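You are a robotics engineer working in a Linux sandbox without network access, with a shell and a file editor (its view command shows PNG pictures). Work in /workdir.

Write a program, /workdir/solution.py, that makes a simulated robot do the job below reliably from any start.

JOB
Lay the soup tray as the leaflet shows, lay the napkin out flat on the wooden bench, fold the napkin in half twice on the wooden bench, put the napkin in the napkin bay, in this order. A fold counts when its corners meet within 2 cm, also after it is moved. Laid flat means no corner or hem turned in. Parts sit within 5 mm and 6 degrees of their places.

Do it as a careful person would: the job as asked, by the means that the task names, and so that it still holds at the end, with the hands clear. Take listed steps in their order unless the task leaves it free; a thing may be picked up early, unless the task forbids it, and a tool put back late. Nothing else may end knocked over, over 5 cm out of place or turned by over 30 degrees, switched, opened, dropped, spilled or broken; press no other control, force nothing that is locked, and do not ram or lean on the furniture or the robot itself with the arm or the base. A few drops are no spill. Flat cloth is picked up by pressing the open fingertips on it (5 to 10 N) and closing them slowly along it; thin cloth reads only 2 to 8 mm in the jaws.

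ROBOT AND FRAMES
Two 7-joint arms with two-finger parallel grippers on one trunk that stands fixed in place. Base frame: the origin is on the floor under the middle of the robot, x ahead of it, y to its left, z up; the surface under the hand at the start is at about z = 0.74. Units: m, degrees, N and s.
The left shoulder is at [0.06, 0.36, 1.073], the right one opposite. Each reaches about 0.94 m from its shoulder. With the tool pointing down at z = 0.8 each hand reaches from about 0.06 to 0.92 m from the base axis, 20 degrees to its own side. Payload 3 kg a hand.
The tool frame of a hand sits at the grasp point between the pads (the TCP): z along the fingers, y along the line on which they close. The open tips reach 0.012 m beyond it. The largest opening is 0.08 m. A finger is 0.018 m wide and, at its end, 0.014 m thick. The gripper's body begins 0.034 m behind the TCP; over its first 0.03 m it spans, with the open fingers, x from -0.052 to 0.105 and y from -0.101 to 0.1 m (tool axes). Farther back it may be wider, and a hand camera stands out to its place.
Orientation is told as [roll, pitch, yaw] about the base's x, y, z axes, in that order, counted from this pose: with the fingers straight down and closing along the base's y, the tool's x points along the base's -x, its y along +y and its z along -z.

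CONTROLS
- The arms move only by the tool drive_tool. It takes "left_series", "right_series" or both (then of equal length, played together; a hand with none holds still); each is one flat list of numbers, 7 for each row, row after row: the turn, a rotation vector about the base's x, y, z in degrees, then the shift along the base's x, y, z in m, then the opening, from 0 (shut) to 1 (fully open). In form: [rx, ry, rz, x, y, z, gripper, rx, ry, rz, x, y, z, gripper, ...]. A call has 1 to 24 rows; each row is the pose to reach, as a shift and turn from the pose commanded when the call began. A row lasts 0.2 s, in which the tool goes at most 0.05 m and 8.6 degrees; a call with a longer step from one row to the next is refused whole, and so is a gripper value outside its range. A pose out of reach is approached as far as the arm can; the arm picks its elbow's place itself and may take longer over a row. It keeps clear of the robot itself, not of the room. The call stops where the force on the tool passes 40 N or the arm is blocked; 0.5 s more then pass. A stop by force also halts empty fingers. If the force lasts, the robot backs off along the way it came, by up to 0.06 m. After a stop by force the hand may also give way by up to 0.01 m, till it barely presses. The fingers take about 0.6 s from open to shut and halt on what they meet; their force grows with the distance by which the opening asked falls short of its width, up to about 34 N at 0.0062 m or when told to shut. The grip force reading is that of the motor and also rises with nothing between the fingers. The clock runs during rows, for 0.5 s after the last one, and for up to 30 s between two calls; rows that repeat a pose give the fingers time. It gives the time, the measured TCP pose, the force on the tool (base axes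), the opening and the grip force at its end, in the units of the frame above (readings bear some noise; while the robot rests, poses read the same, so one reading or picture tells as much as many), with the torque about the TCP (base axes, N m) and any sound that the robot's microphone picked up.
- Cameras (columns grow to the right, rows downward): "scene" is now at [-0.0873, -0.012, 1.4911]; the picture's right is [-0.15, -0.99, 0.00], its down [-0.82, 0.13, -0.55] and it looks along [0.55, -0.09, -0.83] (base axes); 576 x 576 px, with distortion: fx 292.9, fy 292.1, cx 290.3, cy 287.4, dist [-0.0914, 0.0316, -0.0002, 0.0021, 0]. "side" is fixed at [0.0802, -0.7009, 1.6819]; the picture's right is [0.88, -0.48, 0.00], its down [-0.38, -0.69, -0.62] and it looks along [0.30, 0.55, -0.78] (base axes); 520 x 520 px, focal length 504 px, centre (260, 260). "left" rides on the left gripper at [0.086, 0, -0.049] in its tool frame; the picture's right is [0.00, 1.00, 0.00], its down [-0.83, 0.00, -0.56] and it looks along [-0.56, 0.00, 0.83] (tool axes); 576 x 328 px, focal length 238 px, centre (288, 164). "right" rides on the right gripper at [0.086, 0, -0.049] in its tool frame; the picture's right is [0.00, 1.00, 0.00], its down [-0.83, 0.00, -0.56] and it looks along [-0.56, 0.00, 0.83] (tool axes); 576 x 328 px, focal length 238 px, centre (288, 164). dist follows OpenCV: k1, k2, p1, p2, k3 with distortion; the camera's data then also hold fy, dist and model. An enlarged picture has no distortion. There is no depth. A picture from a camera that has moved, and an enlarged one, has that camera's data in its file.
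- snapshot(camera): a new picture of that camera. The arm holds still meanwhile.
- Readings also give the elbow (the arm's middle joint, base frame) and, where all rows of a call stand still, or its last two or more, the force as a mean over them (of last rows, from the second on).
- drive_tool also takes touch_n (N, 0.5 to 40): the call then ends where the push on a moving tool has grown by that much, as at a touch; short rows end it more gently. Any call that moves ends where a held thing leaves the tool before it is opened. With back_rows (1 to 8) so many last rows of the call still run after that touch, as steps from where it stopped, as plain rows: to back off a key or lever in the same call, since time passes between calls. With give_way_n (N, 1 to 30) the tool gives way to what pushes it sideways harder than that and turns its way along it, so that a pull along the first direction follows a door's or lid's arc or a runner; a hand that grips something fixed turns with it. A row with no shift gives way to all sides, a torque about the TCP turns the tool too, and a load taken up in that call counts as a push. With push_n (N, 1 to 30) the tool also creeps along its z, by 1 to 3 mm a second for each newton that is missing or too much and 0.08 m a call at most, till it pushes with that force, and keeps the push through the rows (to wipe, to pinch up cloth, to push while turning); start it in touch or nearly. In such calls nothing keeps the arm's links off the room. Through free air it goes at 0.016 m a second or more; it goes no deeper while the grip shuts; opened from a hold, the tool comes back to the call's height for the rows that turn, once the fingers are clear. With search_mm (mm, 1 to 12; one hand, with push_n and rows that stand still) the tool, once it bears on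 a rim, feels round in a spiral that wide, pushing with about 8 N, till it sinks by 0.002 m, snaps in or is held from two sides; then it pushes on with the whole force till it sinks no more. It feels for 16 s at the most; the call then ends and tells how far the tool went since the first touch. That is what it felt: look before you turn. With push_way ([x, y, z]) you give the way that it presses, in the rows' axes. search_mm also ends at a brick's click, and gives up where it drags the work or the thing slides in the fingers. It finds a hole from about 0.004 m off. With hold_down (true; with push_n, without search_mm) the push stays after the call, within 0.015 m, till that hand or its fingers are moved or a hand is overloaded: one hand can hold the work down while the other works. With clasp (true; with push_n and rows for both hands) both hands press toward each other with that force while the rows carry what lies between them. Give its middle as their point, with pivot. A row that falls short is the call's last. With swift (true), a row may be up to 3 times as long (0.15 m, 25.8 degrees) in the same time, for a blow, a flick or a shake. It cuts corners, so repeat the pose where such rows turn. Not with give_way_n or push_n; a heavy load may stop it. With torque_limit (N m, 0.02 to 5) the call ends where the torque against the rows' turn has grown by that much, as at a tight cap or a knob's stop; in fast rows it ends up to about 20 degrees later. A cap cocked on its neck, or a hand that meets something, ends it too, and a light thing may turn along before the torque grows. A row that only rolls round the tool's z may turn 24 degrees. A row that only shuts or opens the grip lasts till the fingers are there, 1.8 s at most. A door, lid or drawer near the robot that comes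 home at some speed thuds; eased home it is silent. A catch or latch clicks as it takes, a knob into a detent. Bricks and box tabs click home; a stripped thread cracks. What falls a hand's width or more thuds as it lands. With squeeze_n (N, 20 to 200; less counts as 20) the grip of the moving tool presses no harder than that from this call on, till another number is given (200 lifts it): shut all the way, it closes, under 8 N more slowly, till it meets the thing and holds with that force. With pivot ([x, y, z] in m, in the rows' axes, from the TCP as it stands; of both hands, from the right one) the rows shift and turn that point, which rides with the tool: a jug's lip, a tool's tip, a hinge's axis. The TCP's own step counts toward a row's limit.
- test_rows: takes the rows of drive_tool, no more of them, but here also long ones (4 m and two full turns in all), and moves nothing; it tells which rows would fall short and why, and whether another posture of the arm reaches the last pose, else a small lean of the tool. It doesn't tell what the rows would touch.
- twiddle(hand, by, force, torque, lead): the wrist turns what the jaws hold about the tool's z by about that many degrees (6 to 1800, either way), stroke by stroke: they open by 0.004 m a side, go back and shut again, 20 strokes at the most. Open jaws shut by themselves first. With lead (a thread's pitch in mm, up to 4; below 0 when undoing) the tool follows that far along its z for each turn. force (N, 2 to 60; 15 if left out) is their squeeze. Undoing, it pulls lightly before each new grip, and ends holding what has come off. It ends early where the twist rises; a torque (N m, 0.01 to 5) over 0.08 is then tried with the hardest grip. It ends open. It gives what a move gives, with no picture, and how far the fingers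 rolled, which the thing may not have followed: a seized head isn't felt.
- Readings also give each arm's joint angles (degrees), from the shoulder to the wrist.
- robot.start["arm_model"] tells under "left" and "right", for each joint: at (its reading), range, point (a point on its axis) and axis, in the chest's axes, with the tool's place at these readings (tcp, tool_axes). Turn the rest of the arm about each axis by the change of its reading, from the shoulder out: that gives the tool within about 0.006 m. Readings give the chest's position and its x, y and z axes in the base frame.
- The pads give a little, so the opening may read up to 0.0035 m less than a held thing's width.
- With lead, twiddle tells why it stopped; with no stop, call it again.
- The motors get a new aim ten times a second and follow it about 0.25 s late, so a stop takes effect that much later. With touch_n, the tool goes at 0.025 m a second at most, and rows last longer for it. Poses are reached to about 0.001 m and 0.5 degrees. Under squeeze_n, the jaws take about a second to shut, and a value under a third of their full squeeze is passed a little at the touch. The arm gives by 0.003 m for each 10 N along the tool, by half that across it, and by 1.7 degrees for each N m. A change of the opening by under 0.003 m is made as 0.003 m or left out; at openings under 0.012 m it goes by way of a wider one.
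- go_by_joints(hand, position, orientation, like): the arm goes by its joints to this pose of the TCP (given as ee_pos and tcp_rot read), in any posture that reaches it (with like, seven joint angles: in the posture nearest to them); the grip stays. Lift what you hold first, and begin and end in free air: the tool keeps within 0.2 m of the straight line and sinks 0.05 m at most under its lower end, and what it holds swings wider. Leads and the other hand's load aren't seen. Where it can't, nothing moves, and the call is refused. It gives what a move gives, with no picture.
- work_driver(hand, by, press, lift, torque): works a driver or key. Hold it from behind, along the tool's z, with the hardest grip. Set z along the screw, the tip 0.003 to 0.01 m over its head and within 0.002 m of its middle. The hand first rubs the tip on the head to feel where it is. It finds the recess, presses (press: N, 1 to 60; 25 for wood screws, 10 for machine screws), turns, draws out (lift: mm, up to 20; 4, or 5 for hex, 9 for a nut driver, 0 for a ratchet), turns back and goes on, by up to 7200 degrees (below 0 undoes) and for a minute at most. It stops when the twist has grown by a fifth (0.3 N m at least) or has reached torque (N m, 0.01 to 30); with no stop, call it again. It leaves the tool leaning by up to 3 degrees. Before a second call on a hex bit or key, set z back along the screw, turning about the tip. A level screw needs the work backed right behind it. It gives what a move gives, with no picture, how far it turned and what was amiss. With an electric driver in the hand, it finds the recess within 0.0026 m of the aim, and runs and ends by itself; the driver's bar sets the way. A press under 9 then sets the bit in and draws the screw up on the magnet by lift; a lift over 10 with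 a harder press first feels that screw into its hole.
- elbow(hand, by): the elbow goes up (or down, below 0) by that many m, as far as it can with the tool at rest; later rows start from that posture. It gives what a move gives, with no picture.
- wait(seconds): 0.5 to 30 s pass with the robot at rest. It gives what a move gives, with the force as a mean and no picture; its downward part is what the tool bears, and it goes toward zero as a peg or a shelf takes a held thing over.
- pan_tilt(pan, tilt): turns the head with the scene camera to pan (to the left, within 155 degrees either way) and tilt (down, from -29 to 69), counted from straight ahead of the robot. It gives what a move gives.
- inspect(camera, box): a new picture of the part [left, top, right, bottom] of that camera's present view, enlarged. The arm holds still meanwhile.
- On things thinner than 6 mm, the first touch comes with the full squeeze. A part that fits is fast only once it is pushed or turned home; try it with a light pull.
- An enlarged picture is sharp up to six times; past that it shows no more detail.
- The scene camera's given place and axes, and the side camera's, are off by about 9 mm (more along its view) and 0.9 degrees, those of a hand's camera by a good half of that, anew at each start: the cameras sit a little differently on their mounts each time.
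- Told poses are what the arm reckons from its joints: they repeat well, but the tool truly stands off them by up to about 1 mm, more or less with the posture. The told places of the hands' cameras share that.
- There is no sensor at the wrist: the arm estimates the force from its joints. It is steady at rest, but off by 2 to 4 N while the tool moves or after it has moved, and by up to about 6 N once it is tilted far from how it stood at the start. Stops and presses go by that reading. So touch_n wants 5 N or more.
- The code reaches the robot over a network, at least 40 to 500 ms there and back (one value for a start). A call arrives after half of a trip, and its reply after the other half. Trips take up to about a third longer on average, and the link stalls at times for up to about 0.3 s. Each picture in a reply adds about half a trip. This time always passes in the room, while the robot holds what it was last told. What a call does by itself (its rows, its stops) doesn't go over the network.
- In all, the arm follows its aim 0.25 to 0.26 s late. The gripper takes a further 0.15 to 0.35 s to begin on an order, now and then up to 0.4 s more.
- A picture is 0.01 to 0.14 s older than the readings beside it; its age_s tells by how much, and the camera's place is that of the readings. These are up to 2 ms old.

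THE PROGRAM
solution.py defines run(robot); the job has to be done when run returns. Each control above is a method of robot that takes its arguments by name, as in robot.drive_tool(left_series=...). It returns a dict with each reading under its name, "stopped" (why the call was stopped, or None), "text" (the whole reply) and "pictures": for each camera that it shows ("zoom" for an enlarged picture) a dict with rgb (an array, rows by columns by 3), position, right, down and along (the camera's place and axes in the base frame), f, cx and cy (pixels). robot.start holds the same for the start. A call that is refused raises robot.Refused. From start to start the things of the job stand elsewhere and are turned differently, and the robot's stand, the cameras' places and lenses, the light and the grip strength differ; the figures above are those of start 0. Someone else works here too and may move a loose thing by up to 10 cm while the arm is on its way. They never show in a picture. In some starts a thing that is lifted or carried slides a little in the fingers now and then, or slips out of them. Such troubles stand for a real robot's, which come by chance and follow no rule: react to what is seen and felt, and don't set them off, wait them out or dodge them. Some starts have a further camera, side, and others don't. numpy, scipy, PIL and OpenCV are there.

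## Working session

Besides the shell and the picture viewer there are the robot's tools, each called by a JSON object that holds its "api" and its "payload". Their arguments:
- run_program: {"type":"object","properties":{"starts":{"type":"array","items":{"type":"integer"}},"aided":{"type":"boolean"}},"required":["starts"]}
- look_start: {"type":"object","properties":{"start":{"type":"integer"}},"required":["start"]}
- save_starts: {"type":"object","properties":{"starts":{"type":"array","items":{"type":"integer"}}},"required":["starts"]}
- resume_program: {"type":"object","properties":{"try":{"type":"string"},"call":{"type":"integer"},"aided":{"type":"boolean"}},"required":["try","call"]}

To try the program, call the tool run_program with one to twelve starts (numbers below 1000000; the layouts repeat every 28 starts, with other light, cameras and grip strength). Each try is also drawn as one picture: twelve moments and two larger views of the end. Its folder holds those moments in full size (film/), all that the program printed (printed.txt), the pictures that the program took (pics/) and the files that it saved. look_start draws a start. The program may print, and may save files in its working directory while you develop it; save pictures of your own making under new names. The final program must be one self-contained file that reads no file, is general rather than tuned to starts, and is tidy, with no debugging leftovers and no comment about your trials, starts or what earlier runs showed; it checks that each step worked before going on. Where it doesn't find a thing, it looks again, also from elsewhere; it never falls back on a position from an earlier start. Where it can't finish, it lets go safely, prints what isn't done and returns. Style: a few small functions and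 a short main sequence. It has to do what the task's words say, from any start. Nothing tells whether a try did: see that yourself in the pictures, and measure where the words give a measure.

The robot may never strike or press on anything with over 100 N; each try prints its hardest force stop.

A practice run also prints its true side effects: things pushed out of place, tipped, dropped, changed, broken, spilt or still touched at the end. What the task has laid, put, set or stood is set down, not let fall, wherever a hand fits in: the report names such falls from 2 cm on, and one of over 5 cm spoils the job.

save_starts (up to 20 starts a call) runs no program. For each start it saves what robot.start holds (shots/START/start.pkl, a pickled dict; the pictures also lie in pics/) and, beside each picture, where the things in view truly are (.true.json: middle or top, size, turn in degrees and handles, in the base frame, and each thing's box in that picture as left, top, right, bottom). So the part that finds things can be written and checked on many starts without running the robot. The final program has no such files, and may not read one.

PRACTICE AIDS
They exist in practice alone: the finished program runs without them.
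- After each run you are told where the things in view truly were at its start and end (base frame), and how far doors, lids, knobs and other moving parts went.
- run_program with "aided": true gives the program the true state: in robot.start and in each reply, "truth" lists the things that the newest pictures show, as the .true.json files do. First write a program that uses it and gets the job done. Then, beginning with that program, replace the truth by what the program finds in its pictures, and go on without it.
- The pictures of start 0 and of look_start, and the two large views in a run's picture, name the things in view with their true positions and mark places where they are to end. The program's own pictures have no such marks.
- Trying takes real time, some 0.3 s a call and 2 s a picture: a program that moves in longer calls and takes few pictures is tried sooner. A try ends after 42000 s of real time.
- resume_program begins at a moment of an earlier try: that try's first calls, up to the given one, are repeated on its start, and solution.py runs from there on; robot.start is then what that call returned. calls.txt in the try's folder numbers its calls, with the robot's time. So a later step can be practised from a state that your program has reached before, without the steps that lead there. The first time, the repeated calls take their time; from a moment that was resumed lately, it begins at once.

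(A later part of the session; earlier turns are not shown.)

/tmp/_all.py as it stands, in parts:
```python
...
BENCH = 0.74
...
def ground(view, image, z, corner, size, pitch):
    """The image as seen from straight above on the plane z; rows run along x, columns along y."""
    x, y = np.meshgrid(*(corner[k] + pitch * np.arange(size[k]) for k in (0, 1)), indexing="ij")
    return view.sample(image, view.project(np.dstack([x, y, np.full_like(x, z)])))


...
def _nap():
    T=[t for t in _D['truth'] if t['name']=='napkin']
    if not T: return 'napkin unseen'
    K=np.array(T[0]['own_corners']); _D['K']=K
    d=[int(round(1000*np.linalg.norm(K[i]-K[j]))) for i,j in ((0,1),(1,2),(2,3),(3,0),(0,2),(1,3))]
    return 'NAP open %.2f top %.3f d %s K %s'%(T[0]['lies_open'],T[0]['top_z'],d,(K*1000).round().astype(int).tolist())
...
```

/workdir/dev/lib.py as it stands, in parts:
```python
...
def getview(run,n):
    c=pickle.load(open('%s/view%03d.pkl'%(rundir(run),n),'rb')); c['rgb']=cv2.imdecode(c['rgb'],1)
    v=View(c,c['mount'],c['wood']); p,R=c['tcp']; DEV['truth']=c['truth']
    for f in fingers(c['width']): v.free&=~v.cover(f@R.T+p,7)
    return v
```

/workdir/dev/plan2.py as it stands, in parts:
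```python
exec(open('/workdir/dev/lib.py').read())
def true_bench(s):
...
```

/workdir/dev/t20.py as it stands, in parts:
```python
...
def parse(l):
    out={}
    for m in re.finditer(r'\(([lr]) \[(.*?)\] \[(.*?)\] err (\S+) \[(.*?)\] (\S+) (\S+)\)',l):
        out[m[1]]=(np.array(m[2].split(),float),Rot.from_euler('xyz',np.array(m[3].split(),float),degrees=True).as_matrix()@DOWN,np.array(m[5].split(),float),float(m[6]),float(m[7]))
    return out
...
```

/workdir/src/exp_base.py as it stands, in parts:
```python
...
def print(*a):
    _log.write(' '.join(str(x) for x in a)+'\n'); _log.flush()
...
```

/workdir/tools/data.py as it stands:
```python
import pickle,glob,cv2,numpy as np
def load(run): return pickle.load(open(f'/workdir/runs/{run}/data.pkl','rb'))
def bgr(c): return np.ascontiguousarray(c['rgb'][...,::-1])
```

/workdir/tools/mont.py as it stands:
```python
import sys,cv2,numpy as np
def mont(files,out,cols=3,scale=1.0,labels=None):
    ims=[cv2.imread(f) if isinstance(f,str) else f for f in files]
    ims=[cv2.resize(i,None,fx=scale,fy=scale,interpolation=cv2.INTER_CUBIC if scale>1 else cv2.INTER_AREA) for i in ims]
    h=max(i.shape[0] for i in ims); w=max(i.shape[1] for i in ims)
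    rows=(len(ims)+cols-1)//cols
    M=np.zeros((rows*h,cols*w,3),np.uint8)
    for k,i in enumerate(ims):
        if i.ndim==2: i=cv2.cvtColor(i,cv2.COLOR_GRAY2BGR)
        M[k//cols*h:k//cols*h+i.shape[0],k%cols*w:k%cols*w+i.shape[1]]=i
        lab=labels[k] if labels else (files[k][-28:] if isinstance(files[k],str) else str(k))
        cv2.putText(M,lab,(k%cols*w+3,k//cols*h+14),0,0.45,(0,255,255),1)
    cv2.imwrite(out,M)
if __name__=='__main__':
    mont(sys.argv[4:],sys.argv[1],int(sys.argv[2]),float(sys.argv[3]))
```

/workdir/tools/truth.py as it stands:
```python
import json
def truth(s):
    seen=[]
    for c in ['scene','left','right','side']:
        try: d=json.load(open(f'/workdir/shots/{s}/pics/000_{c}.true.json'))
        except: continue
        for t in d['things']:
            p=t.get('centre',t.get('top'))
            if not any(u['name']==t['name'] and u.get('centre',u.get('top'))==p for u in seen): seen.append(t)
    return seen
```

View /workdir/view/a.png

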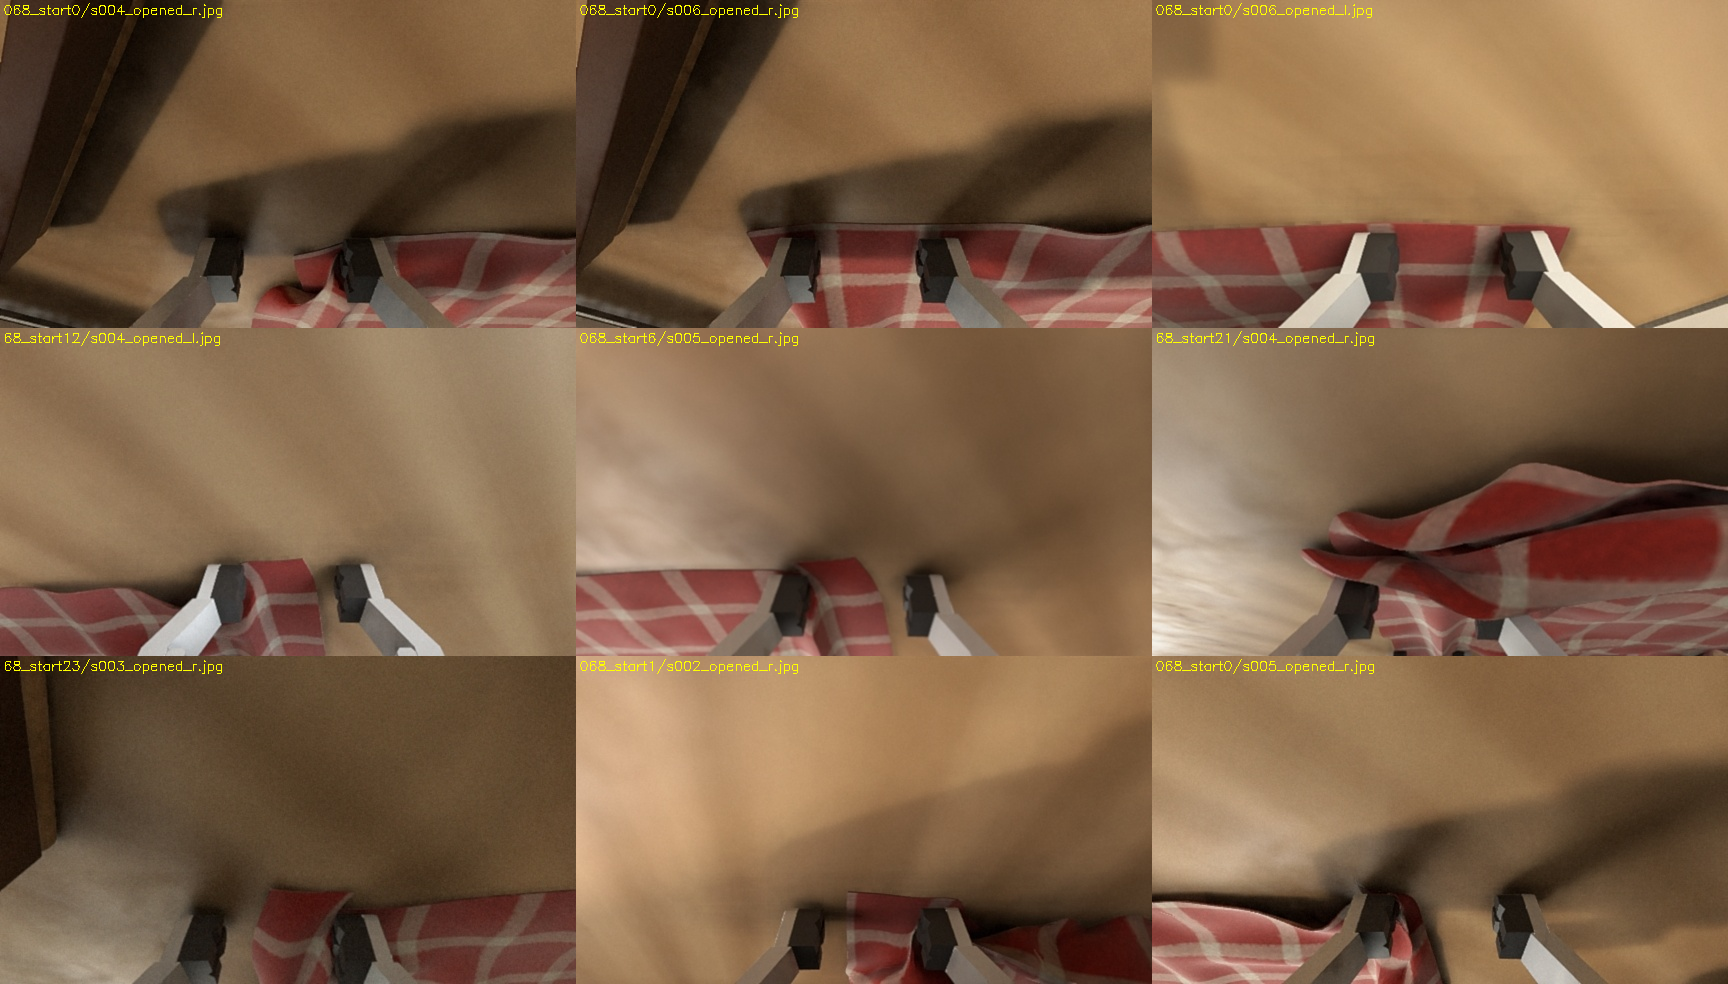

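```bash
cd /workdir && for s in 14 2 18; do echo "== $s"; sed -n '/^STAGE 0/,$p' runs/072_start$s/log.txt | grep -v "^  go\|^  view\|^repose" | cut -c1-250 | sed 's/NAP open//'; done | head -120
```

```text
== 14
STAGE 0 t=491  0.98 top 0.748 d [304, 289, 296, 302, 427, 414] K [[593, 39, 741], [413, 284, 747], [639, 464, 741], [824, 233, 741]]
fold 1 ([0.5235 0.37] 41.14 1 0.1372) 0.003872 ([0.46 0.3361] 90 1 0.139) 0
  corners (moved [-5 -4] err [-9 -1]) (moved [-2 6] err [-4 -5])
  pinched (0.0022 0.0019)  0.88 top 0.757 d [262, 290, 259, 303, 401, 388] K [[579, 47, 741], [431, 263, 740], [661, 440, 740], [818, 234, 741]]
  hang (0.0019 0.0019)  0.15 top 1.028 d [224, 285, 238, 292, 388, 350] K [[392, 182, 772], [373, 205, 994], [378, 490, 1008], [397, 474, 771]]
taut 0.1327 0.003514 True
  half (0.0019 0.0019)  0.57 top 0.812 d [113, 285, 129, 303, 334, 301] K [[438, 179, 741], [541, 206, 779], [544, 491, 795], [425, 482, 745]]
  corners (moved [-34 2] err [1 3]) (moved [-22 -8] err [0 3])
  opened (0.0378 0.0375)  0.50 top 0.759 d [24, 288, 11, 306, 312, 282] K [[434, 177, 742], [430, 201, 741], [432, 489, 741], [423, 483, 740]]
  OFF (((-1 3 0) (-10 9 1)) ((0 -9 2) (3 14 1)))
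 sheet v27 share 0.496 whole 1 [0.5019 0.336]  0.51 top 0.756 d [22, 290, 12, 304, 311, 283] K [[434, 177, 741], [434, 198, 747], [433, 488, 748], [424, 481, 746]]
strip [0.3066 0.1494 0.3008 0.1443] [0.0011 0.0077] 0.4956
STAGE 1 t=547  0.51 top 0.756 d [22, 290, 12, 304, 311, 283] K [[434, 177, 741], [434, 198, 747], [433, 488, 748], [424, 481, 746]]
edge -0.05336 -1.661 [0.5713 0.4842 0.4218 0.4914 0.4306 0.1849 0.5801 0.1835]
 sheet v28 share 0.492 whole 1 [0.5005 0.4117]  0.49 top 0.756 d [22, 289, 13, 304, 310, 283] K [[428, 255, 741], [429, 276, 747], [436, 565, 744], [427, 559, 737]]
edge 0.02181 -0.1277 [0.574 0.5584 0.425 0.5674 0.4257 0.2609 0.5747 0.2577]
  face (0.0027 0.0799)  0.50 top 0.758 d [21, 287, 14, 304, 308, 284] K [[428, 256, 741], [429, 276, 747], [435, 563, 758], [428, 560, 746]]
arc 0
  turned (0.0024 0.0799)  0.24 top 0.789 d [20, 40, 9, 39, 44, 34] K [[428, 256, 741], [429, 275, 747], [435, 260, 784], [428, 263, 779]]
  open (0.0464 0.0799)  0.25 top 0.766 d [16, 22, 10, 4, 8, 12] K [[428, 256, 741], [428, 272, 743], [432, 251, 746], [428, 260, 743]]
 sheet v29 share 0.258 whole 1 [0.4979 0.3282]  0.25 top 0.761 d [17, 22, 12, 5, 6, 12] K [[427, 256, 741], [427, 273, 742], [431, 251, 742], [425, 261, 741]]
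quarter [0.1479 0.1581 0.1512 0.1455] 0.2579
STAGE 2 t=590  0.25 top 0.761 d [17, 22, 12, 5, 6, 12] K [[427, 256, 741], [427, 273, 742], [431, 251, 742], [425, 261, 741]]
edge -0.214 -91.64 [0.421 0.4008 0.4267 0.2535 0.5722 0.2576 0.579 0.4053]
 sheet v30 share 0.255 whole 1 [0.4973 0.4896]  0.26 top 0.759 d [17, 23, 12, 7, 9, 12] K [[429, 561, 731], [446, 562, 734], [424, 559, 738], [434, 564, 734]]
edge 0.02397 -0.212 [0.5731 0.5669 0.4257 0.5633 0.4263 0.4177 0.5737 0.4089]
  face (0.0038 0.0799)  0.25 top 0.765 d [17, 20, 15, 14, 7, 13] K [[431, 566, 746], [446, 562, 753], [426, 562, 749], [436, 567, 759]]
bay (441.3 351.3 40) 0
  in bay (0.0032 0.0799)  0.21 top 0.816 d [19, 21, 17, 20, 12, 13] K [[395, -13, 798], [405, -26, 807], [386, -20, 800], [394, -25, 814]]
  open (0.0462 0.0799)  0.23 top 0.794 d [15, 19, 12, 10, 14, 8] K [[407, 4, 763], [410, -9, 770], [395, -3, 760], [404, -5, 767]]
 sheet v31 share 0.250 whole 1 [0.4367 -0.0905]  0.24 top 0.782 d [12, 20, 7, 9, 14, 13] K [[410, 7, 747], [418, -2, 748], [398, -1, 748], [405, -1, 748]]
laid [0.1511 0.1578 0.1685 0.1245] [0.0878 0.0868]
STAGE 3 t=644  0.24 top 0.782 d [12, 20, 7, 9, 14, 13] K [[410, 7, 747], [418, -2, 748], [398, -1, 748], [405, -1, 748]]
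DONE
== 2
STAGE 0 t=545  0.92 top 0.759 d [282, 292, 279, 297, 415, 398] K [[621, 149, 745], [368, 273, 745], [485, 541, 745], [737, 422, 751]]
fold 1 ([0.682 0.2808] 66.42 -1 0.1372) 0.3575 ([0.608 0.286] 90 -1 0.139) 0
  corners (moved [-2 -1] err [3 -6]) (moved [2 9] err [3 5])
  pinched (0.002 0.002)  0.87 top 0.757 d [256, 294, 254, 293, 394, 384] K [[599, 162, 740], [368, 273, 745], [490, 541, 745], [718, 430, 747]]
  hang (0.002 0.002)  0.11 top 1.034 d [209, 295, 223, 280, 357, 363] K [[688, 154, 986], [668, 143, 778], [681, 438, 770], [693, 434, 993]]
taut 0.1322 0.01163 True
  half (0.002 0.002)  0.54 top 0.814 d [117, 294, 107, 306, 325, 315] K [[518, 134, 772], [631, 144, 742], [630, 438, 741], [529, 440, 777]]
  corners (moved [23 -1] err [1 1]) (moved [23 11] err [0 -1])
  opened (0.0374 0.0381)  0.50 top 0.756 d [6, 295, 10, 310, 300, 305] K [[644, 138, 741], [640, 143, 740], [644, 438, 740], [642, 448, 741]]
  OFF (((7 3 1) (9 -6 0)) ((4 5 0) (8 0 1)))
 sheet v29 share 0.513 whole 1 [0.5659 0.2873]  0.50 top 0.757 d [5, 294, 14, 304, 298, 300] K [[642, 138, 743], [639, 142, 741], [643, 436, 741], [636, 442, 752]]
strip [0.3078 0.1499 0.3066 0.1466] [0.0094 0.0075] 0.513
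STAGE 1 t=593  0.50 top 0.757 d [5, 294, 14, 304, 298, 300] K [[642, 138, 743], [639, 142, 741], [643, 436, 741], [636, 442, 752]]
edge -0.1483 -0.7658 [0.6365 0.4443 0.4899 0.4412 0.494 0.1347 0.6406 0.1365]
 sheet v30 share 0.507 whole 1 [0.564 0.4594]  0.49 top 0.757 d [4, 293, 22, 306, 295, 304] K [[637, 308, 743], [634, 310, 741], [643, 603, 729], [636, 614, 747]]
edge 0.02259 0.06338 [0.6358 0.6135 0.4916 0.6138 0.4912 0.3072 0.6355 0.3056]
  face (0.0024 0.0799)  0.49 top 0.761 d [4, 300, 13, 303, 301, 302] K [[637, 309, 743], [634, 310, 741], [642, 610, 740], [640, 612, 753]]
arc 0
  turned (0.0024 0.0799)  0.25 top 0.788 d [5, 48, 32, 22, 46, 23] K [[637, 307, 743], [633, 309, 741], [642, 322, 786], [630, 303, 763]]
  open (0.0462 0.0799)  0.25 top 0.764 d [4, 13, 15, 7, 11, 8] K [[638, 307, 741], [634, 309, 741], [641, 308, 752], [634, 301, 741]]
 sheet v31 share 0.272 whole 1 [0.5651 0.3765]  0.26 top 0.761 d [5, 16, 17, 6, 15, 7] K [[639, 307, 741], [634, 309, 741], [642, 310, 755], [636, 302, 741]]
quarter [0.1547 0.1534 0.1572 0.1573] 0.2721
STAGE 2 t=634  0.26 top 0.761 d [5, 16, 17, 6, 15, 7] K [[639, 307, 741], [634, 309, 741], [642, 310, 755], [636, 302, 741]]
edge -0.2106 88.53 [0.6439 0.302 0.641 0.459 0.4877 0.4551 0.4867 0.2979]
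 sheet v32 share 0.267 whole 1 [0.5711 0.5353]  0.27 top 0.761 d [5, 17, 20, 6, 16, 8] K [[647, 607, 736], [645, 602, 737], [644, 612, 751], [652, 604, 735]]
edge 0.02377 1.555 [0.6536 0.6125 0.4945 0.6171 0.4904 0.4638 0.6493 0.4552]
  face (0.0034 0.0799)  0.26 top 0.760 d [8, 18, 14, 4, 12, 11] K [[647, 609, 746], [644, 604, 741], [645, 611, 758], [650, 612, 745]]
bay (449.7 359.7 40) 0
  in bay (0.0031 0.0799)  0.23 top 0.810 d [37, 50, 22, 4, 20, 38] K [[475, 4, 794], [444, 3, 774], [477, -8, 810], [478, 3, 791]]
  open (0.0462 0.0799)  0.24 top 0.790 d [36, 47, 19, 5, 16, 37] K [[469, 13, 757], [436, 2, 749], [478, 9, 770], [471, 12, 753]]
 sheet v33 share 0.260 whole 1 [0.4177 -0.0656]  0.25 top 0.777 d [54, 56, 11, 6, 10, 59] K [[479, 11, 747], [427, -2, 747], [481, 10, 757], [485, 11, 747]]
laid [0.1631 0.1532 0.155 0.138] [0.0847 0.0903]
STAGE 3 t=683  0.25 top 0.777 d [54, 56, 11, 6, 10, 59] K [[479, 11, 747], [427, -2, 747], [481, 10, 757], [485, 11, 747]]
DONE
== 18
STAGE 0 t=303  0.97 top 0.753 d [292, 302, 303, 291, 424, 417] K [[600, 171, 741], [748, 423, 743], [490, 580, 745], [346, 314, 741]]
fold 1 ([0.6779 0.3026] 62.35 -1 0.1362) 0.7155 ([0.574 0.3142] 90 -1 0.139) 0
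  corners (moved [-4 -2] err [-6 8]) (moved [0 3] err [10 4])
  pinched (0.0021 0.0021)  0.87 top 0.756 d [285, 269, 306, 255, 402, 387] K [[572, 186, 740], [718, 431, 741], [495, 581, 747], [350, 312, 741]]
  hang (0.0021 0.0021)  0.12 top 1.029 d [272, 223, 297, 222, 373, 348] K [[646, 175, 1000], [663, 446, 996], [646, 472, 775], [657, 175, 778]]
taut 0.1332 0.007049 True
  half (0.0021 0.0021)  0.55 top 0.813 d [289, 105, 301, 140, 340, 297] K [[468, 162, 789], [492, 450, 775], [588, 476, 741], [599, 175, 741]]
  corners (moved [14 10] err [0 -3]) (moved [24 10] err [-1 0])
  opened (0.0372 0.039)  0.50 top 0.758 d [295, 14, 300, 33, 309, 286] K [[576, 169, 741], [601, 463, 741], [602, 477, 741], [608, 177, 741]]
  OFF (((10 3 1) (8 -10 1)) ((6 1 1) (-26 -5 1)))
 sheet v21 share 0.507 whole 1 [0.5267 0.3227]  0.50 top 0.760 d [293, 15, 300, 32, 308, 285] K [[577, 170, 741], [598, 462, 743], [601, 477, 741], [608, 177, 741]]
strip [0.3004 0.1457 0.3065 0.1502] [0.0047 0.0085] 0.5072
STAGE 1 t=363  0.50 top 0.760 d [293, 15, 300, 32, 308, 285] K [[577, 170, 741], [598, 462, 743], [601, 477, 741], [608, 177, 741]]
edge -0.1168 -0.7379 [0.5988 0.476 0.4485 0.4788 0.4525 0.1723 0.6027 0.1757]
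 sheet v22 share 0.493 whole 1 [0.5245 0.4589]  0.49 top 0.760 d [293, 17, 301, 31, 307, 288] K [[572, 309, 741], [598, 601, 741], [601, 614, 731], [603, 313, 741]]
edge 0.02306 0.2362 [0.5997 0.614 0.4492 0.6206 0.4479 0.3141 0.5984 0.3137]
  face (0.0026 0.0801)  0.49 top 0.758 d [292, 20, 305, 31, 311, 286] K [[572, 309, 741], [598, 600, 750], [598, 619, 743], [603, 314, 741]]
arc 0
  turned (0.0023 0.0801)  0.25 top 0.794 d [38, 29, 52, 35, 61, 25] K [[568, 304, 741], [593, 322, 763], [597, 321, 792], [602, 313, 741]]
  open (0.046 0.0801)  0.26 top 0.767 d [37, 10, 6, 35, 33, 14] K [[568, 304, 741], [598, 326, 742], [599, 316, 745], [602, 313, 741]]
 sheet v23 share 0.259 whole 1 [0.5253 0.3857]  0.26 top 0.762 d [42, 10, 4, 37, 38, 14] K [[567, 303, 741], [601, 327, 742], [602, 317, 742], [603, 313, 741]]
quarter [0.1519 0.1525 0.1511 0.1517] 0.2588
STAGE 2 t=408  0.26 top 0.762 d [42, 10, 4, 37, 38, 14] K [[567, 303, 741], [601, 327, 742], [602, 317, 742], [603, 313, 741]]
edge -0.2089 90.44 [0.6033 0.3098 0.6034 0.4609 0.4509 0.4621 0.4516 0.311]
 sheet v24 share 0.266 whole 1 [0.5346 0.541]  0.26 top 0.759 d [48, 10, 11, 38, 45, 18] K [[618, 578, 741], [591, 617, 732], [600, 619, 737], [609, 614, 733]]
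edge 0.02227 0.5332 [0.609 0.6146 0.4578 0.6184 0.4564 0.4659 0.6076 0.4628]
  face (0.0031 0.0801)  0.26 top 0.765 d [50, 11, 12, 40, 47, 17] K [[619, 579, 741], [592, 621, 747], [601, 621, 753], [608, 617, 744]]
bay (451.3 361.3 40) 0
  in bay (0.0029 0.0801)  0.23 top 0.812 d [46, 23, 37, 35, 52, 19] K [[568, 72, 760], [546, 90, 796], [561, 81, 811], [552, 97, 779]]
  open (0.046 0.0801)  0.24 top 0.789 d [48, 8, 12, 43, 47, 14] K [[576, 64, 747], [550, 97, 771], [558, 99, 772], [558, 101, 760]]
 sheet v25 share 0.258 whole 1 [0.501 0.0186]  0.25 top 0.775 d [48, 6, 2, 46, 46, 8] K [[577, 63, 747], [549, 102, 748], [555, 103, 748], [557, 104, 747]]
laid [0.1428 0.1673 0.152 0.1491] [0.0835 0.0883]
STAGE 3 t=466  0.25 top 0.775 d [48, 6, 2, 46, 46, 8] K [[577, 63, 747], [549, 102, 748], [555, 103, 748], [557, 104, 747]]
DONE
```

```bash
cd /workdir && sed -n '/^STAGE 2/,$p' runs/072_start9/log.txt | grep -v "^  view\|^repose" | cut -c1-220 | sed 's/NAP open//' | tail -22 | head -18; for s in 2 6 8 10 14 16; do grep -B6 "TROUBLE the napkin could not be carried" runs/072_start$s/log.txt | grep "^  go\|hang\|pinched" | cut -c1-260 | sed "s/^/$s/; s/ K .*//"; echo; done
```

```text
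  face (0.0037 0.0799)  0.25 top 0.765 d [10, 18, 32, 37, 13, 34] K [[465, 565, 746], [463, 558, 753], [478, 565, 747], [484, 534, 741]]
bay (442.6 352.6 40) 0
  go t=810.4 r=3277   (l [0.5134 0.424 1.02] [0.2 0 -0.5] err 1.9 [0.8 0 0.2] 0.0033 16.5)
  go t=814.3 r=3303   (l [0.3673 -0.1398 1.025] [-39.5 0 -7] err 1.1 [-0.8 1.6 -1.2] 0.0033 15.9)
  go t=816.5 r=3317   (l [0.3696 -0.1391 0.9092] [-40.5 -0.1 -7.7] err 1.4 [0.2 -1 -0.6] 0.0033 16.4)
  go t=820.2 r=3339   (l [0.3848 -0.0112 0.7998] [-40 0.2 -7.3] err 0.5 [-0.8 -1.4 0] 0.0033 16.5)
  in bay (0.0033 0.0799)  0.22 top 0.810 d [21, 22, 29, 33, 12, 36] K [[345, 16, 795], [335, 0, 804], [354, 10, 800], [358, -8, 777]]
  go t=823.9 r=3362   (l [0.3841 -0.0115 0.7999] [-39.8 -0.1 -7.2] err 0.8 [-0.5 0.1 -1.2] 0.0462 0)
  open (0.0462 0.0799)  0.23 top 0.793 d [8, 22, 30, 29, 17, 26] K [[349, 26, 764], [345, 19, 763], [363, 27, 773], [362, 0, 760]]
  go t=826.0 r=3375   (l [0.3878 0.0074 0.8239] [-39.8 -0.1 -7.2] err 0.9 [-0.6 -2 -2.6] 0.0462 0.1)
  go t=828.0 r=3387   (l [0.3896 0.0203 0.925] [-40.4 -0.1 -7.4] err 0.5 [-1.1 0.4 -1.4] 0.0462 0.1)
  go t=830.6 r=3391   (l [0.471 -0.069 0.9117] [0.4 34.1 0] err 0.5 [-1.8 0.2 -0.1] 0.0799 0.1)
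 sheet v31 share 0.249 whole 1 [0.3824 -0.0268]  0.23 top 0.780 d [9, 24, 35, 32, 17, 27] K [[363, 68, 753], [359, 62, 758], [380, 70, 751], [372, 39, 764]]
laid [0.1794 0.1696 0.1522 0.136] [0.1356 0.1078]
STAGE 3 t=830  0.23 top 0.780 d [9, 24, 35, 32, 17, 27] K [[363, 68, 753], [359, 62, 758], [380, 70, 751], [372, 39, 764]]
TROUBLE the napkin is not in its bay
kite ([0.56 0.429] 60) 0
  go t=836.5 r=3401   (l [0.6384 0.2719 1.073] [-0.3 33.1 -0.2] err 1.2 [-1 -0.8 -0.7] 0.0799 0.1)
2  go t=163.1 r=663   (l [0.5337 0.367 0.7547] [0 -8.9 -164.8] err 0.9 [1.2 -1.8 7.8] 0.002 32.6) (r [0.3982 0.3305 0.7562] [0.4 -9.3 15.5] err 0.3 [0.8 0.3 10.4] 0.0017 15.8)
2  pinched (0.002 0.0017) NAP open 0.40 top 0.771 d [100, 281, 253, 180, 362, 173]
2  go t=167.3 r=691   (l [0.4714 0.4483 0.9622] [0 -9.5 -130] err 235 [0.6 0.8 0.2] 0.002 33.3) (r [0.3831 0.3324 0.9449] [-0.1 -9.2 50.1] err 194.1 [-0.1 2.4 1] 0.0017 16)
2  go t=168.0 r=697   (l [0.4633 0.4434 0.9657] [-0.2 -10 -128.5] err 225 [-1 -0.3 0.5] 0.002 33.1) (r [0.3699 0.3173 0.9542] [-0.1 -9.1 54.5] err 172.1 [2.4 2.4 0] 0.0017 15.7)
2  hang (0.002 0.0017) NAP open 0.19 top 0.970 d [92, 252, 221, 151, 270, 211]
2  go t=168.8 r=704   (l [0.4612 0.449 0.988] [0 -9.5 -128.6] err 45.8 [1.3 -1 -0.7] 0.002 33.3) (r [0.3695 0.3198 0.9599] [-0.1 -9 54.5] err 78.2 [1.9 4.6 0.7] 0.0017 15.9)

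6  go t=211.3 r=925   (l [0.57 0.2058 0.7553] [0.3 -8.3 175.6] err 1.8 [0.1 -0.9 3] 0.002 12.4) (r [0.4245 0.218 0.7547] [0 -8.9 -4.7] err 2 [-0.2 -1.9 4.3] 0.002 15.1)
6  pinched (0.002 0.002) NAP open 0.38 top 0.776 d [167, 203, 273, 143, 238, 293]
6  go t=215.8 r=957   (l [0.4869 0.3785 0.9298] [0 -8.7 -130] err 234.3 [-0.1 -0.3 -2.2] 0.002 12.8) (r [0.3992 0.2568 0.8993] [-0.1 -8.4 49.8] err 186.6 [-1.6 -2 -0.7] 0.002 15.2)
6  go t=216.9 r=963   (l [0.4616 0.3768 0.9432] [-1.5 -9.6 -125] err 205.6 [-0.1 0.7 -1.8] 0.002 12.6) (r [0.3789 0.2488 0.922] [0 -8.2 56.7] err 155.2 [-1.4 -0.5 -1] 0.002 15.3)
6  hang (0.002 0.002) NAP open 0.21 top 0.942 d [185, 201, 90, 197, 158, 275]
6  go t=217.8 r=969   (l [0.4623 0.3817 0.973] [-0.5 -9.2 -126.7] err 61.5 [-2.3 -2.2 -2.1] 0.002 13) (r [0.3787 0.2516 0.9293] [0 -8.5 56.7] err 107.9 [-0.5 2.1 1.3] 0.002 15.8)

8  go t=123.9 r=416   (l [0.5252 0.2329 0.7552] [0.2 -9.2 -179.2] err 1 [1.9 0.4 7.6] 0.0016 31.2) (r [0.3861 0.2324 0.7552] [0.4 -9.3 0.7] err 1.2 [0.3 0.1 7.4] 0.0018 31.6)
8  pinched (0.0016 0.0018) NAP open 0.33 top 0.769 d [130, 197, 220, 154, 299, 45]
8  go t=128.9 r=447   (l [0.4534 0.3674 0.9298] [-0.2 -9.6 -129.8] err 235 [2.5 1.3 -1.1] 0.0014 31.5) (r [0.3648 0.2523 0.9144] [-0.3 -9.4 50] err 186 [0.1 -0.7 -2.6] 0.0018 31.1)
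8  go t=129.9 r=452 stopped in row 2 (left hand): the arm was blocked (arm near the other arm); the commanded pose is now the measured one  (l [0.4523 0.3643 0.9315] [-0.4 -9.5 -130.1] err 232.6 [1.6 0.9 0.1] 0.0014 31.2) (r [0.3626 0.2515 0.9179] [-0.2 -9.9 50
8  hang (0.0014 0.0018) NAP open 0.23 top 0.930 d [155, 211, 198, 205, 303, 200]
8  go t=131.4 r=460   (l [0.4457 0.3729 0.9639] [-0.3 -9.6 -130] err 71.1 [0.8 2 0.1] 0.0014 30.5) (r [0.3611 0.254 0.9306] [-0.3 -9.5 50] err 106.3 [0.9 0.9 -0.7] 0.0018 31.6)
8  go t=350.0 r=1569   (l [0.5753 0.2331 0.7537] [0.3 -1.3 -176.6] err 0.9 [2.7 0.4 6] 0.0018 31) (r [0.3681 0.2231 0.7538] [0.2 -1.2 3.4] err 1.1 [1.2 -0.8 8] 0.002 31.4)
8  pinched (0.0018 0.002) NAP open 0.51 top 0.772 d [148, 229, 204, 132, 139, 274]
8  go t=355.0 r=1620   (l [0.4942 0.3952 0.8955] [-0.1 -1.6 -130.3] err 293.5 [1.3 3 -0.4] 0.0018 31) (r [0.363 0.2319 0.8805] [-0.2 -1.6 49.6] err 232.8 [0.8 -0.4 -0.7] 0.002 30.7)
8  go t=356.9 r=1635   (l [0.4876 0.392 0.8994] [-0.1 -1.6 -128.9] err 285.2 [1.6 1 0.6] 0.0018 31) (r [0.3549 0.2113 0.8996] [-0.2 -1.7 56.3] err 203.6 [0 1.5 -2.2] 0.002 30.4)
8  hang (0.0018 0.002) NAP open 0.23 top 0.914 d [174, 257, 117, 115, 184, 257]
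8  go t=360.2 r=1670   (l [0.4752 0.4057 0.9647] [-0.1 -1.6 -129.4] err 69.2 [1.6 1.7 -1.3] 0.0018 30.8) (r [0.3472 0.2276 0.9443] [-0.1 -1.6 53.8] err 94.9 [1.1 0.6 -1.4] 0.002 31.2)

10  go t=67.5 r=194  {'push_n': 7} (l [0.8427 0.4967 0.754] [-0.3 -11.9 10] err 13.8 [1.2 0.4 -0.7] 0.0399 0)
10  go t=68.8 r=205  {'push_n': 9} (l [0.8451 0.4964 0.7537] [-0.1 -12.1 10] err 2.4 [-1.8 -0.4 9.8] 0.0399 0)
10  go t=72.3 r=238  {'push_n': 9} (l [0.8464 0.4963 0.7536] [-0.1 -12.2 9.6] err 1.3 [0.7 -0.3 9.2] 0.0073 0.1)
10  go t=73.6 r=248   (l [0.8461 0.4965 0.7536] [-0.2 -12 9.6] err 1.1 [1.6 -0.6 7.7] 0.0017 31.4)
10  pinched (0.0017 0.0799) NAP open 0.37 top 0.785 d [82, 121, 234, 138, 166, 209]
10  go t=75.2 r=259 stopped in row 3 (left hand): the held thing left the tool; the commanded pose is now the measured one  (l [0.8397 0.4964 0.8216] [-0.2 -11.9 10.1] err 666.4 [0.7 1 -1.3] 0 14.9)
10  go t=486.9 r=2187   (l [0.7026 0.4357 0.7531] [0 -0.6 -108.8] err 0.9 [1.9 -0.3 8.9] 0.0017 28.6) (r [0.6381 0.2444 0.7551] [-0.1 -20.3 71] err 1.1 [2.5 0 8.3] 0.0017 29.6)
10  pinched (0.0017 0.0017) NAP open 0.75 top 0.761 d [183, 263, 268, 242, 311, 357]
10  go t=493.4 r=2229 stopped in row 22 (left hand): the arm was blocked (arm near the other arm); the commanded pose is now the measured one  (l [0.2304 0.4478 1.025] [-13.6 -10.4 -90] err 33.1 [-2.2 -3.5 0.6] 0.0017 29) (r [0.2237 0.2394 1.027] [0 -0.9 88.7] e
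10  go t=494.4 r=2235   (l [0.1988 0.4493 1.031] [-20.6 -13.7 -87.3] err 1.4 [-0.7 -8.6 -0.3] 0.0017 28.1) (r [0.2064 0.2381 1.029] [0 -1 89.7] err 8.7 [-1.3 7.8 -0.6] 0.0017 29.4)
10  hang (0.0017 0.0017) NAP open 0.15 top 1.035 d [165, 251, 274, 226, 283, 346]
10  go t=498.0 r=2260   (l [0.6414 0.457 1.031] [-0.3 -0.7 -108.8] err 0.9 [-1.5 -3.7 -0.1] 0.0017 28.8) (r [0.5732 0.2593 1.032] [-1.3 -14 71.5] err 1.5 [0 4 -0.7] 0.0017 29.5)
10  go t=544.2 r=2462   (l [0.6287 0.4504 0.7538] [0.4 -2.3 -111.4] err 0.8 [0.4 -0.1 -0.5] 0.0026 26.5) (r [0.5577 0.273 0.7559] [-0.1 -10.5 68.7] err 0.9 [0 -1 0.2] 0.0026 36.2)
10  pinched (0.0026 0.0026) NAP open 0.25 top 0.775 d [154, 47, 260, 88, 190, 230]
10  go t=550.0 r=2512 stopped in row 19 (left hand): the arm was blocked (arm near the other arm); the commanded pose is now the measured one  (l [0.2318 0.4506 1.031] [-12.4 -10.7 -90.8] err 33.8 [-1 -0.8 -0.2] 0.0026 26.5) (r [0.2227 0.2543 1.032] [-0.5 -2.6 8
10  go t=551.0 r=2520   (l [0.2043 0.4491 1.03] [-18.1 -13.7 -87.8] err 6.4 [-0.7 -2.8 -0.3] 0.0026 26.5) (r [0.2095 0.2497 1.031] [0 -2.2 89.1] err 11.5 [0.9 3.6 -1.4] 0.0026 36.7)
10  hang (0.0026 0.0026) NAP open 0.14 top 1.045 d [231, 166, 266, 229, 337, 274]
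10  go t=554.2 r=2546   (l [0.5663 0.475 1.032] [-0.1 -2.1 -111.4] err 1 [-1.1 -1.8 0.5] 0.0026 27) (r [0.4932 0.2895 1.032] [-0.9 -8 68.8] err 0.4 [-1.4 0.7 -1.9] 0.0026 35.6)

14  go t=71.7 r=189  {'push_n': 7} (l [0.9015 0.3279 0.7561] [0 30.4 -172.5] err 12.8 [-0.7 0.9 5.8] 0.04 0)
14  go t=73.0 r=200  {'push_n': 9} (l [0.9034 0.3284 0.7564] [0 30.5 -172.5] err 2 [-1.4 -0.3 8.7] 0.04 0)
14  go t=76.4 r=225  {'push_n': 9} (l [0.9057 0.3282 0.7565] [-0.3 30.6 -172.6] err 2.3 [0.3 1.8 10.2] 0.0081 0)
14  go t=77.7 r=234   (l [0.9056 0.3283 0.7565] [-0.3 30.5 -172.6] err 1 [1.4 1.1 8.8] 0.0022 41.6)
14  pinched (0.0022 0.0799) NAP open 0.29 top 0.788 d [70, 49, 164, 122, 82, 182]
14  go t=83.5 r=274   (l [0.5035 0.1619 1.16] [11.1 -0.2 -82.4] err 8.9 [1.2 -0.3 0] 0.0022 40.7)

16  go t=228.4 r=966   (l [0.6362 0.3795 0.755] [0.4 -5.5 -146.2] err 0.8 [-0.6 1.4 0.9] 0.0022 26.2) (r [0.4942 0.2876 0.7553] [0.2 -6.1 33.8] err 0.9 [0.8 1.8 -0.1] 0.002 28)
16  pinched (0.0022 0.002) NAP open 0.37 top 0.777 d [69, 194, 157, 213, 156, 196]
16  go t=232.4 r=996   (l [0.5862 0.396 0.8666] [-0.3 -6.2 -129.9] err 387.3 [-1.9 0.4 -0.5] 0.002 26.1) (r [0.4786 0.2606 0.8496] [0.1 -5.9 49.9] err 322.2 [2.4 1.9 -2.1] 0.002 28.4)
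16  go t=233.5 r=1004   (l [0.5691 0.3903 0.8742] [-1 -6.4 -127.8] err 367.8 [-0.1 0.5 0.1] 0.002 26) (r [0.4553 0.2465 0.8678] [0.1 -5.7 53.9] err 289.5 [0.7 0.9 -0.5] 0.002 28)
16  hang (0.002 0.002) NAP open 0.24 top 0.882 d [103, 204, 155, 220, 173, 212]
16  go t=239.1 r=1039   (l [0.5467 0.4272 1.033] [-0.1 -5.5 -129.9] err 0.8 [-0.4 0.2 -0.5] 0.002 25.8) (r [0.4363 0.2953 1.033] [0 -5.9 49.9] err 0.9 [2.7 0.7 -1.1] 0.002 28.4)
```

```bash
cd /workdir && cat > dev/t21.py <<'E'
import sys,re,glob,numpy as np
exec(open('/workdir/dev/t20.py').read().split("for d in sorted")[0])
ok=[]
for d in sorted(glob.glob('/workdir/runs/%s_start*'%sys.argv[1]),key=lambda d:int(d.split('start')[-1])):
    L=open(d+'/log.txt').read().splitlines()
    for i,l in enumerate(L):
        if l.startswith('  pinched'):
            en=[x for x in L[:i] if x.startswith(('choice','fold 1','by one'))][-1]
            if en.startswith('by one'): continue
            line,side=map(float,re.findall(r'\] (\S+) (\S+) ',en)[0]); way=np.radians(line+90*side); w=np.array([np.cos(way),np.sin(way),0])
            gos=[parse(x) for x in L[:i] if x.startswith('  go')][-8:]
            k=max(j for j,g in enumerate(gos) if 'l' in g and g['l'][3]>0.03)
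            W=list(map(float,re.search(r'\((.*?)\)',l)[1].split()))
            v=[x for x in L[:i] if x.startswith(' sheet')][-1].split()[1]
            for h,wd in zip('lr',W):
                s='';T=[]
                for g in gos[k:]:
                    p,R,f,wdd,gf=g[h]; y=R[:,1]*np.sign(R[:,1]@w)
                    s+=' | z%.1f t%+.1f F%4.1f Fo%+4.1f w%.1f g%d'%((p[2]+0.012*R[2,2]-.74)*1000,np.degrees(np.arcsin(y[2])),f[2],f@w,wdd*1000,gf)
                    T.append(((p[2]+0.012*R[2,2]-.74)*1000,np.degrees(np.arcsin(y[2])),f[2]))
                ln=np.degrees(np.arcsin(abs(R[2,0])))
                if wd<0.0006: print(d.split('start')[-1].rjust(2),v,h,'L%d s%+d ln%d'%(line,side,ln),gos[k][h][0][:2].round(2),s)
                elif ln<3: ok.append(np.r_[T[0],T[1]])
ok=np.array(ok); print(len(ok),np.percentile(ok,[5,25,50,75,95],axis=0).round(2))
E
python dev/t21.py 072
```

```text
 2 v15 r L56 s-1 ln14 [0.42 0.36]  | z4.7 t-0.2 F 9.0 Fo-1.0 w36.0 g0 | z5.7 t-0.0 F 2.8 Fo+0.7 w6.8 g0 | z5.7 t+0.0 F 2.8 Fo-0.1 w0.0 g14 | z7.9 t+0.0 F 1.9 Fo-0.9 w0.0 g14
 2 v20 r L63 s+1 ln0 [0.42 0.25]  | z1.3 t+0.2 F 9.2 Fo-1.0 w35.0 g0 | z1.2 t+0.3 F 8.6 Fo+2.2 w7.8 g0 | z1.4 t+0.3 F 8.3 Fo+0.1 w0.0 g7 | z1.1 t+0.3 F 6.4 Fo+1.2 w0.0 g7
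 2 v21 r L63 s+1 ln0 [0.42 0.26]  | z1.4 t-0.5 F 8.9 Fo+1.2 w36.0 g0 | z1.4 t-0.5 F 9.1 Fo+1.4 w12.2 g0 | z1.4 t-0.5 F 6.7 Fo+2.1 w0.0 g25
 2 v22 r L63 s+1 ln0 [0.42 0.26]  | z1.2 t+0.5 F 9.0 Fo-0.5 w35.4 g0 | z1.3 t+0.7 F 8.9 Fo+2.2 w6.8 g0 | z1.4 t+0.6 F 6.9 Fo-2.2 w0.0 g13 | z1.5 t+0.7 F 3.2 Fo-2.6 w0.0 g13
 2 v23 l L64 s+1 ln0 [0.52 0.48]  | z1.3 t+0.1 F 9.2 Fo+2.2 w36.4 g0 | z1.4 t+0.1 F-0.1 Fo+0.0 w5.8 g0 | z2.6 t+0.1 F 1.7 Fo+0.5 w0.0 g8 | z3.9 t+0.1 F 1.3 Fo-1.2 w0.0 g8
 4 v15 r L26 s-1 ln0 [0.5  0.16]  | z1.6 t-0.0 F 9.2 Fo-0.1 w35.4 g0 | z1.7 t-0.0 F 7.5 Fo+0.6 w8.1 g0 | z1.7 t-0.1 F 7.0 Fo+0.7 w0.0 g8 | z1.8 t-0.1 F 3.7 Fo+0.9 w0.0 g8
 4 v16 r L27 s-1 ln0 [0.5  0.16]  | z1.6 t-0.3 F10.2 Fo+2.1 w36.5 g0 | z1.8 t-0.9 F 8.1 Fo+2.9 w2.4 g1 | z1.8 t-0.9 F 6.4 Fo+0.9 w0.0 g9 | z1.8 t-1.0 F 3.3 Fo+0.5 w0.0 g10
 4 v19 r L-3 s-1 ln0 [0.4  0.27]  | z1.7 t-0.1 F 9.5 Fo+2.0 w34.8 g1 | z1.8 t-0.4 F10.1 Fo+2.4 w8.1 g0 | z1.8 t-0.4 F 8.4 Fo+2.1 w0.0 g6 | z1.9 t-0.4 F 4.9 Fo+0.0 w0.0 g6
 8 v19 r L35 s-1 ln0 [0.58 0.15]  | z1.9 t+0.3 F 9.6 Fo-2.0 w34.6 g0 | z1.9 t+0.4 F10.2 Fo+3.3 w2.3 g2 | z2.2 t+0.1 F 8.8 Fo+0.9 w0.0 g23
 8 v20 r L33 s-1 ln0 [0.58 0.15]  | z2.0 t-0.3 F 8.7 Fo+1.5 w35.6 g0 | z2.3 t-0.7 F 8.1 Fo+2.4 w7.0 g0 | z2.1 t-0.6 F 6.3 Fo+2.8 w0.0 g10 | z2.1 t-0.5 F 4.1 Fo+2.7 w0.0 g11
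 9 v13 r L22 s-1 ln7 [0.34 0.21]  | z12.8 t-0.1 F 9.2 Fo-1.6 w35.9 g0 | z3.3 t+0.2 F 8.5 Fo+1.0 w7.4 g0 | z3.3 t+0.1 F 6.5 Fo+0.7 w0.0 g6 | z3.6 t+0.2 F 3.3 Fo+0.3 w0.0 g6
 9 v14 r L23 s-1 ln10 [0.37 0.21]  | z3.5 t-0.6 F 9.1 Fo-2.0 w35.5 g0 | z3.4 t-0.7 F 2.3 Fo-1.2 w8.9 g0 | z3.5 t-0.7 F 2.0 Fo-1.3 w1.9 g0 | z6.2 t-0.7 F 1.5 Fo-1.9 w0.0 g15
10 v13 r L70 s-1 ln0 [0.46 0.26]  | z1.5 t-0.3 F 8.3 Fo+0.2 w35.6 g0 | z1.8 t-0.2 F 8.5 Fo+3.6 w7.3 g0 | z1.9 t+0.1 F 7.4 Fo+1.5 w0.0 g14 | z2.0 t+0.1 F 4.3 Fo+1.6 w0.0 g14
10 v14 r L73 s-1 ln0 [0.47 0.26]  | z1.5 t-0.6 F 8.6 Fo-0.4 w35.6 g0 | z1.3 t-0.7 F 9.3 Fo+2.5 w7.6 g0 | z1.5 t-0.4 F 7.5 Fo+1.2 w0.0 g11 | z1.6 t-0.4 F 4.5 Fo+1.5 w0.0 g11
10 v15 r L73 s-1 ln0 [0.47 0.25]  | z1.5 t+0.1 F 9.4 Fo+0.1 w36.3 g0 | z1.5 t+0.3 F 9.0 Fo+5.0 w6.6 g0 | z1.4 t+0.5 F 8.1 Fo+2.1 w0.0 g20
16 v22 l L40 s+1 ln8 [0.53 0.43]  | z3.1 t+0.0 F10.0 Fo+1.0 w35.5 g0 | z3.1 t-0.1 F 7.8 Fo+2.5 w7.0 g0 | z3.0 t-0.2 F 7.2 Fo+2.0 w0.0 g15
17 v13 l L36 s+1 ln1 [0.59 0.46]  | z2.3 t-0.6 F 8.7 Fo+2.5 w36.0 g0 | z2.8 t-0.1 F12.3 Fo+0.8 w8.0 g0 | z2.8 t-0.2 F 7.3 Fo+0.8 w0.0 g6 | z3.0 t-0.1 F 3.1 Fo+3.1 w0.0 g5
18 v14 r L60 s+1 ln0 [0.39 0.3 ]  | z1.7 t+0.0 F10.0 Fo-1.6 w35.1 g0 | z1.5 t-0.1 F 8.0 Fo+1.0 w7.8 g0 | z1.6 t-0.1 F 8.4 Fo-0.0 w0.0 g5 | z1.6 t-0.1 F 5.0 Fo-0.2 w0.0 g5
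18 v15 r L61 s+1 ln0 [0.39 0.31]  | z1.9 t-0.5 F 9.6 Fo-1.0 w35.9 g0 | z1.8 t-0.6 F 9.6 Fo+2.7 w7.0 g1 | z1.8 t-0.8 F 8.2 Fo+2.1 w0.0 g8 | z1.8 t-0.7 F 4.8 Fo+1.3 w0.0 g8
113 [[ 1.1  -0.4   7.22  1.1  -0.5   2.28]
 [ 1.4  -0.    8.4   1.5  -0.1   8.1 ]
 [ 1.6   0.    8.9   1.6   0.1   8.9 ]
 [ 1.7   0.1   9.4   1.71  0.3   9.6 ]
 [ 2.4   0.4  10.5   2.39  0.58 10.96]]
```

```bash
cd /workdir && cat > dev/top.py <<'E'
"""top.py size span run:view ... : top views round the true corners' middle, with the true corners marked"""
import sys,re
_a=sys.argv; sys.argv=['x']
exec(open('/workdir/dev/lib.py').read())
size,span=int(_a[1]),float(_a[2]); ims=[]
for t in _a[3:]:
    run,n=t.split(':'); n=int(n)
    pic=pickle.load(open('/workdir/runs/%s/view%03d.pkl'%(run,n),'rb')); v=getview(run,n)
    K=np.array([x for x in pic['truth'] if x['name']=='napkin'][0]['own_corners']); mid=np.array([x for x in pic['truth'] if x['name']=='napkin'][0]['centre'][:2])
    px=span/size; c=mid-span/2
    im=ground(v,np.ascontiguousarray(v.picture['rgb']),BENCH+.002,c,(size,size),px)
    im=np.ascontiguousarray(im[::-1,::-1,::-1]).astype(np.uint8)
    for j,k in enumerate(K):
        q=size-1-((k[:2]-c)/px); cv2.circle(im,(int(q[1]),int(q[0])),3,[(0,255,255),(255,255,0),(255,0,255),(0,255,0)][j],1)
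    cv2.putText(im,t.split('start')[1],(3,14),0,0.5,(0,255,255)); ims.append(im)
n=max(1,1700//size)
while len(ims)%n and len(ims)>n: ims.append(np.zeros_like(ims[0]))
cv2.imwrite('/workdir/view/a.png',np.vstack([np.hstack(ims[i:i+n]) for i in range(0,len(ims),n)]))
E
cat dev/lib.py | head -30; python dev/top.py 420 0.44 072_start14:22 072_start14:27 072_start2:24 072_start2:29 072_start18:16 072_start18:21 072_start9:22 072_start9:27 072_start4:23 072_start4:28 072_start14:29 072_start2:31
```

```text
import sys,glob,time,pickle,os; sys.path.insert(0,'/workdir/tools')
os.environ.setdefault('OFFLINE','1')
from data import load,bgr
from mont import mont
from truth import truth
_src=''.join(open(f).read() for f in sorted(glob.glob('/workdir/part/*.py')))+open('/workdir/dev/hooks.py').read()
open('/tmp/_all.py','w').write(_src)
exec(compile(_src,'/tmp/_all.py','exec'))
DEV=_D
def dots(im,uv,col=(0,255,0),r=10):
    for u in np.clip(uv,-100,2000): cv2.circle(im,(int((u[0]-.5)*16),int((u[1]-.5)*16)),r,col,-1,cv2.LINE_AA,4)
KIND=_KIND
def rundir(run): return sorted(glob.glob('/workdir/runs/%s*'%run),key=len)[0]
def getview(run,n):
    c=pickle.load(open('%s/view%03d.pkl'%(rundir(run),n),'rb')); c['rgb']=cv2.imdecode(c['rgb'],1)
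    v=View(c,c['mount'],c['wood']); p,R=c['tcp']; DEV['truth']=c['truth']
    for f in fingers(c['width']): v.free&=~v.cover(f@R.T+p,7)
    return v
```

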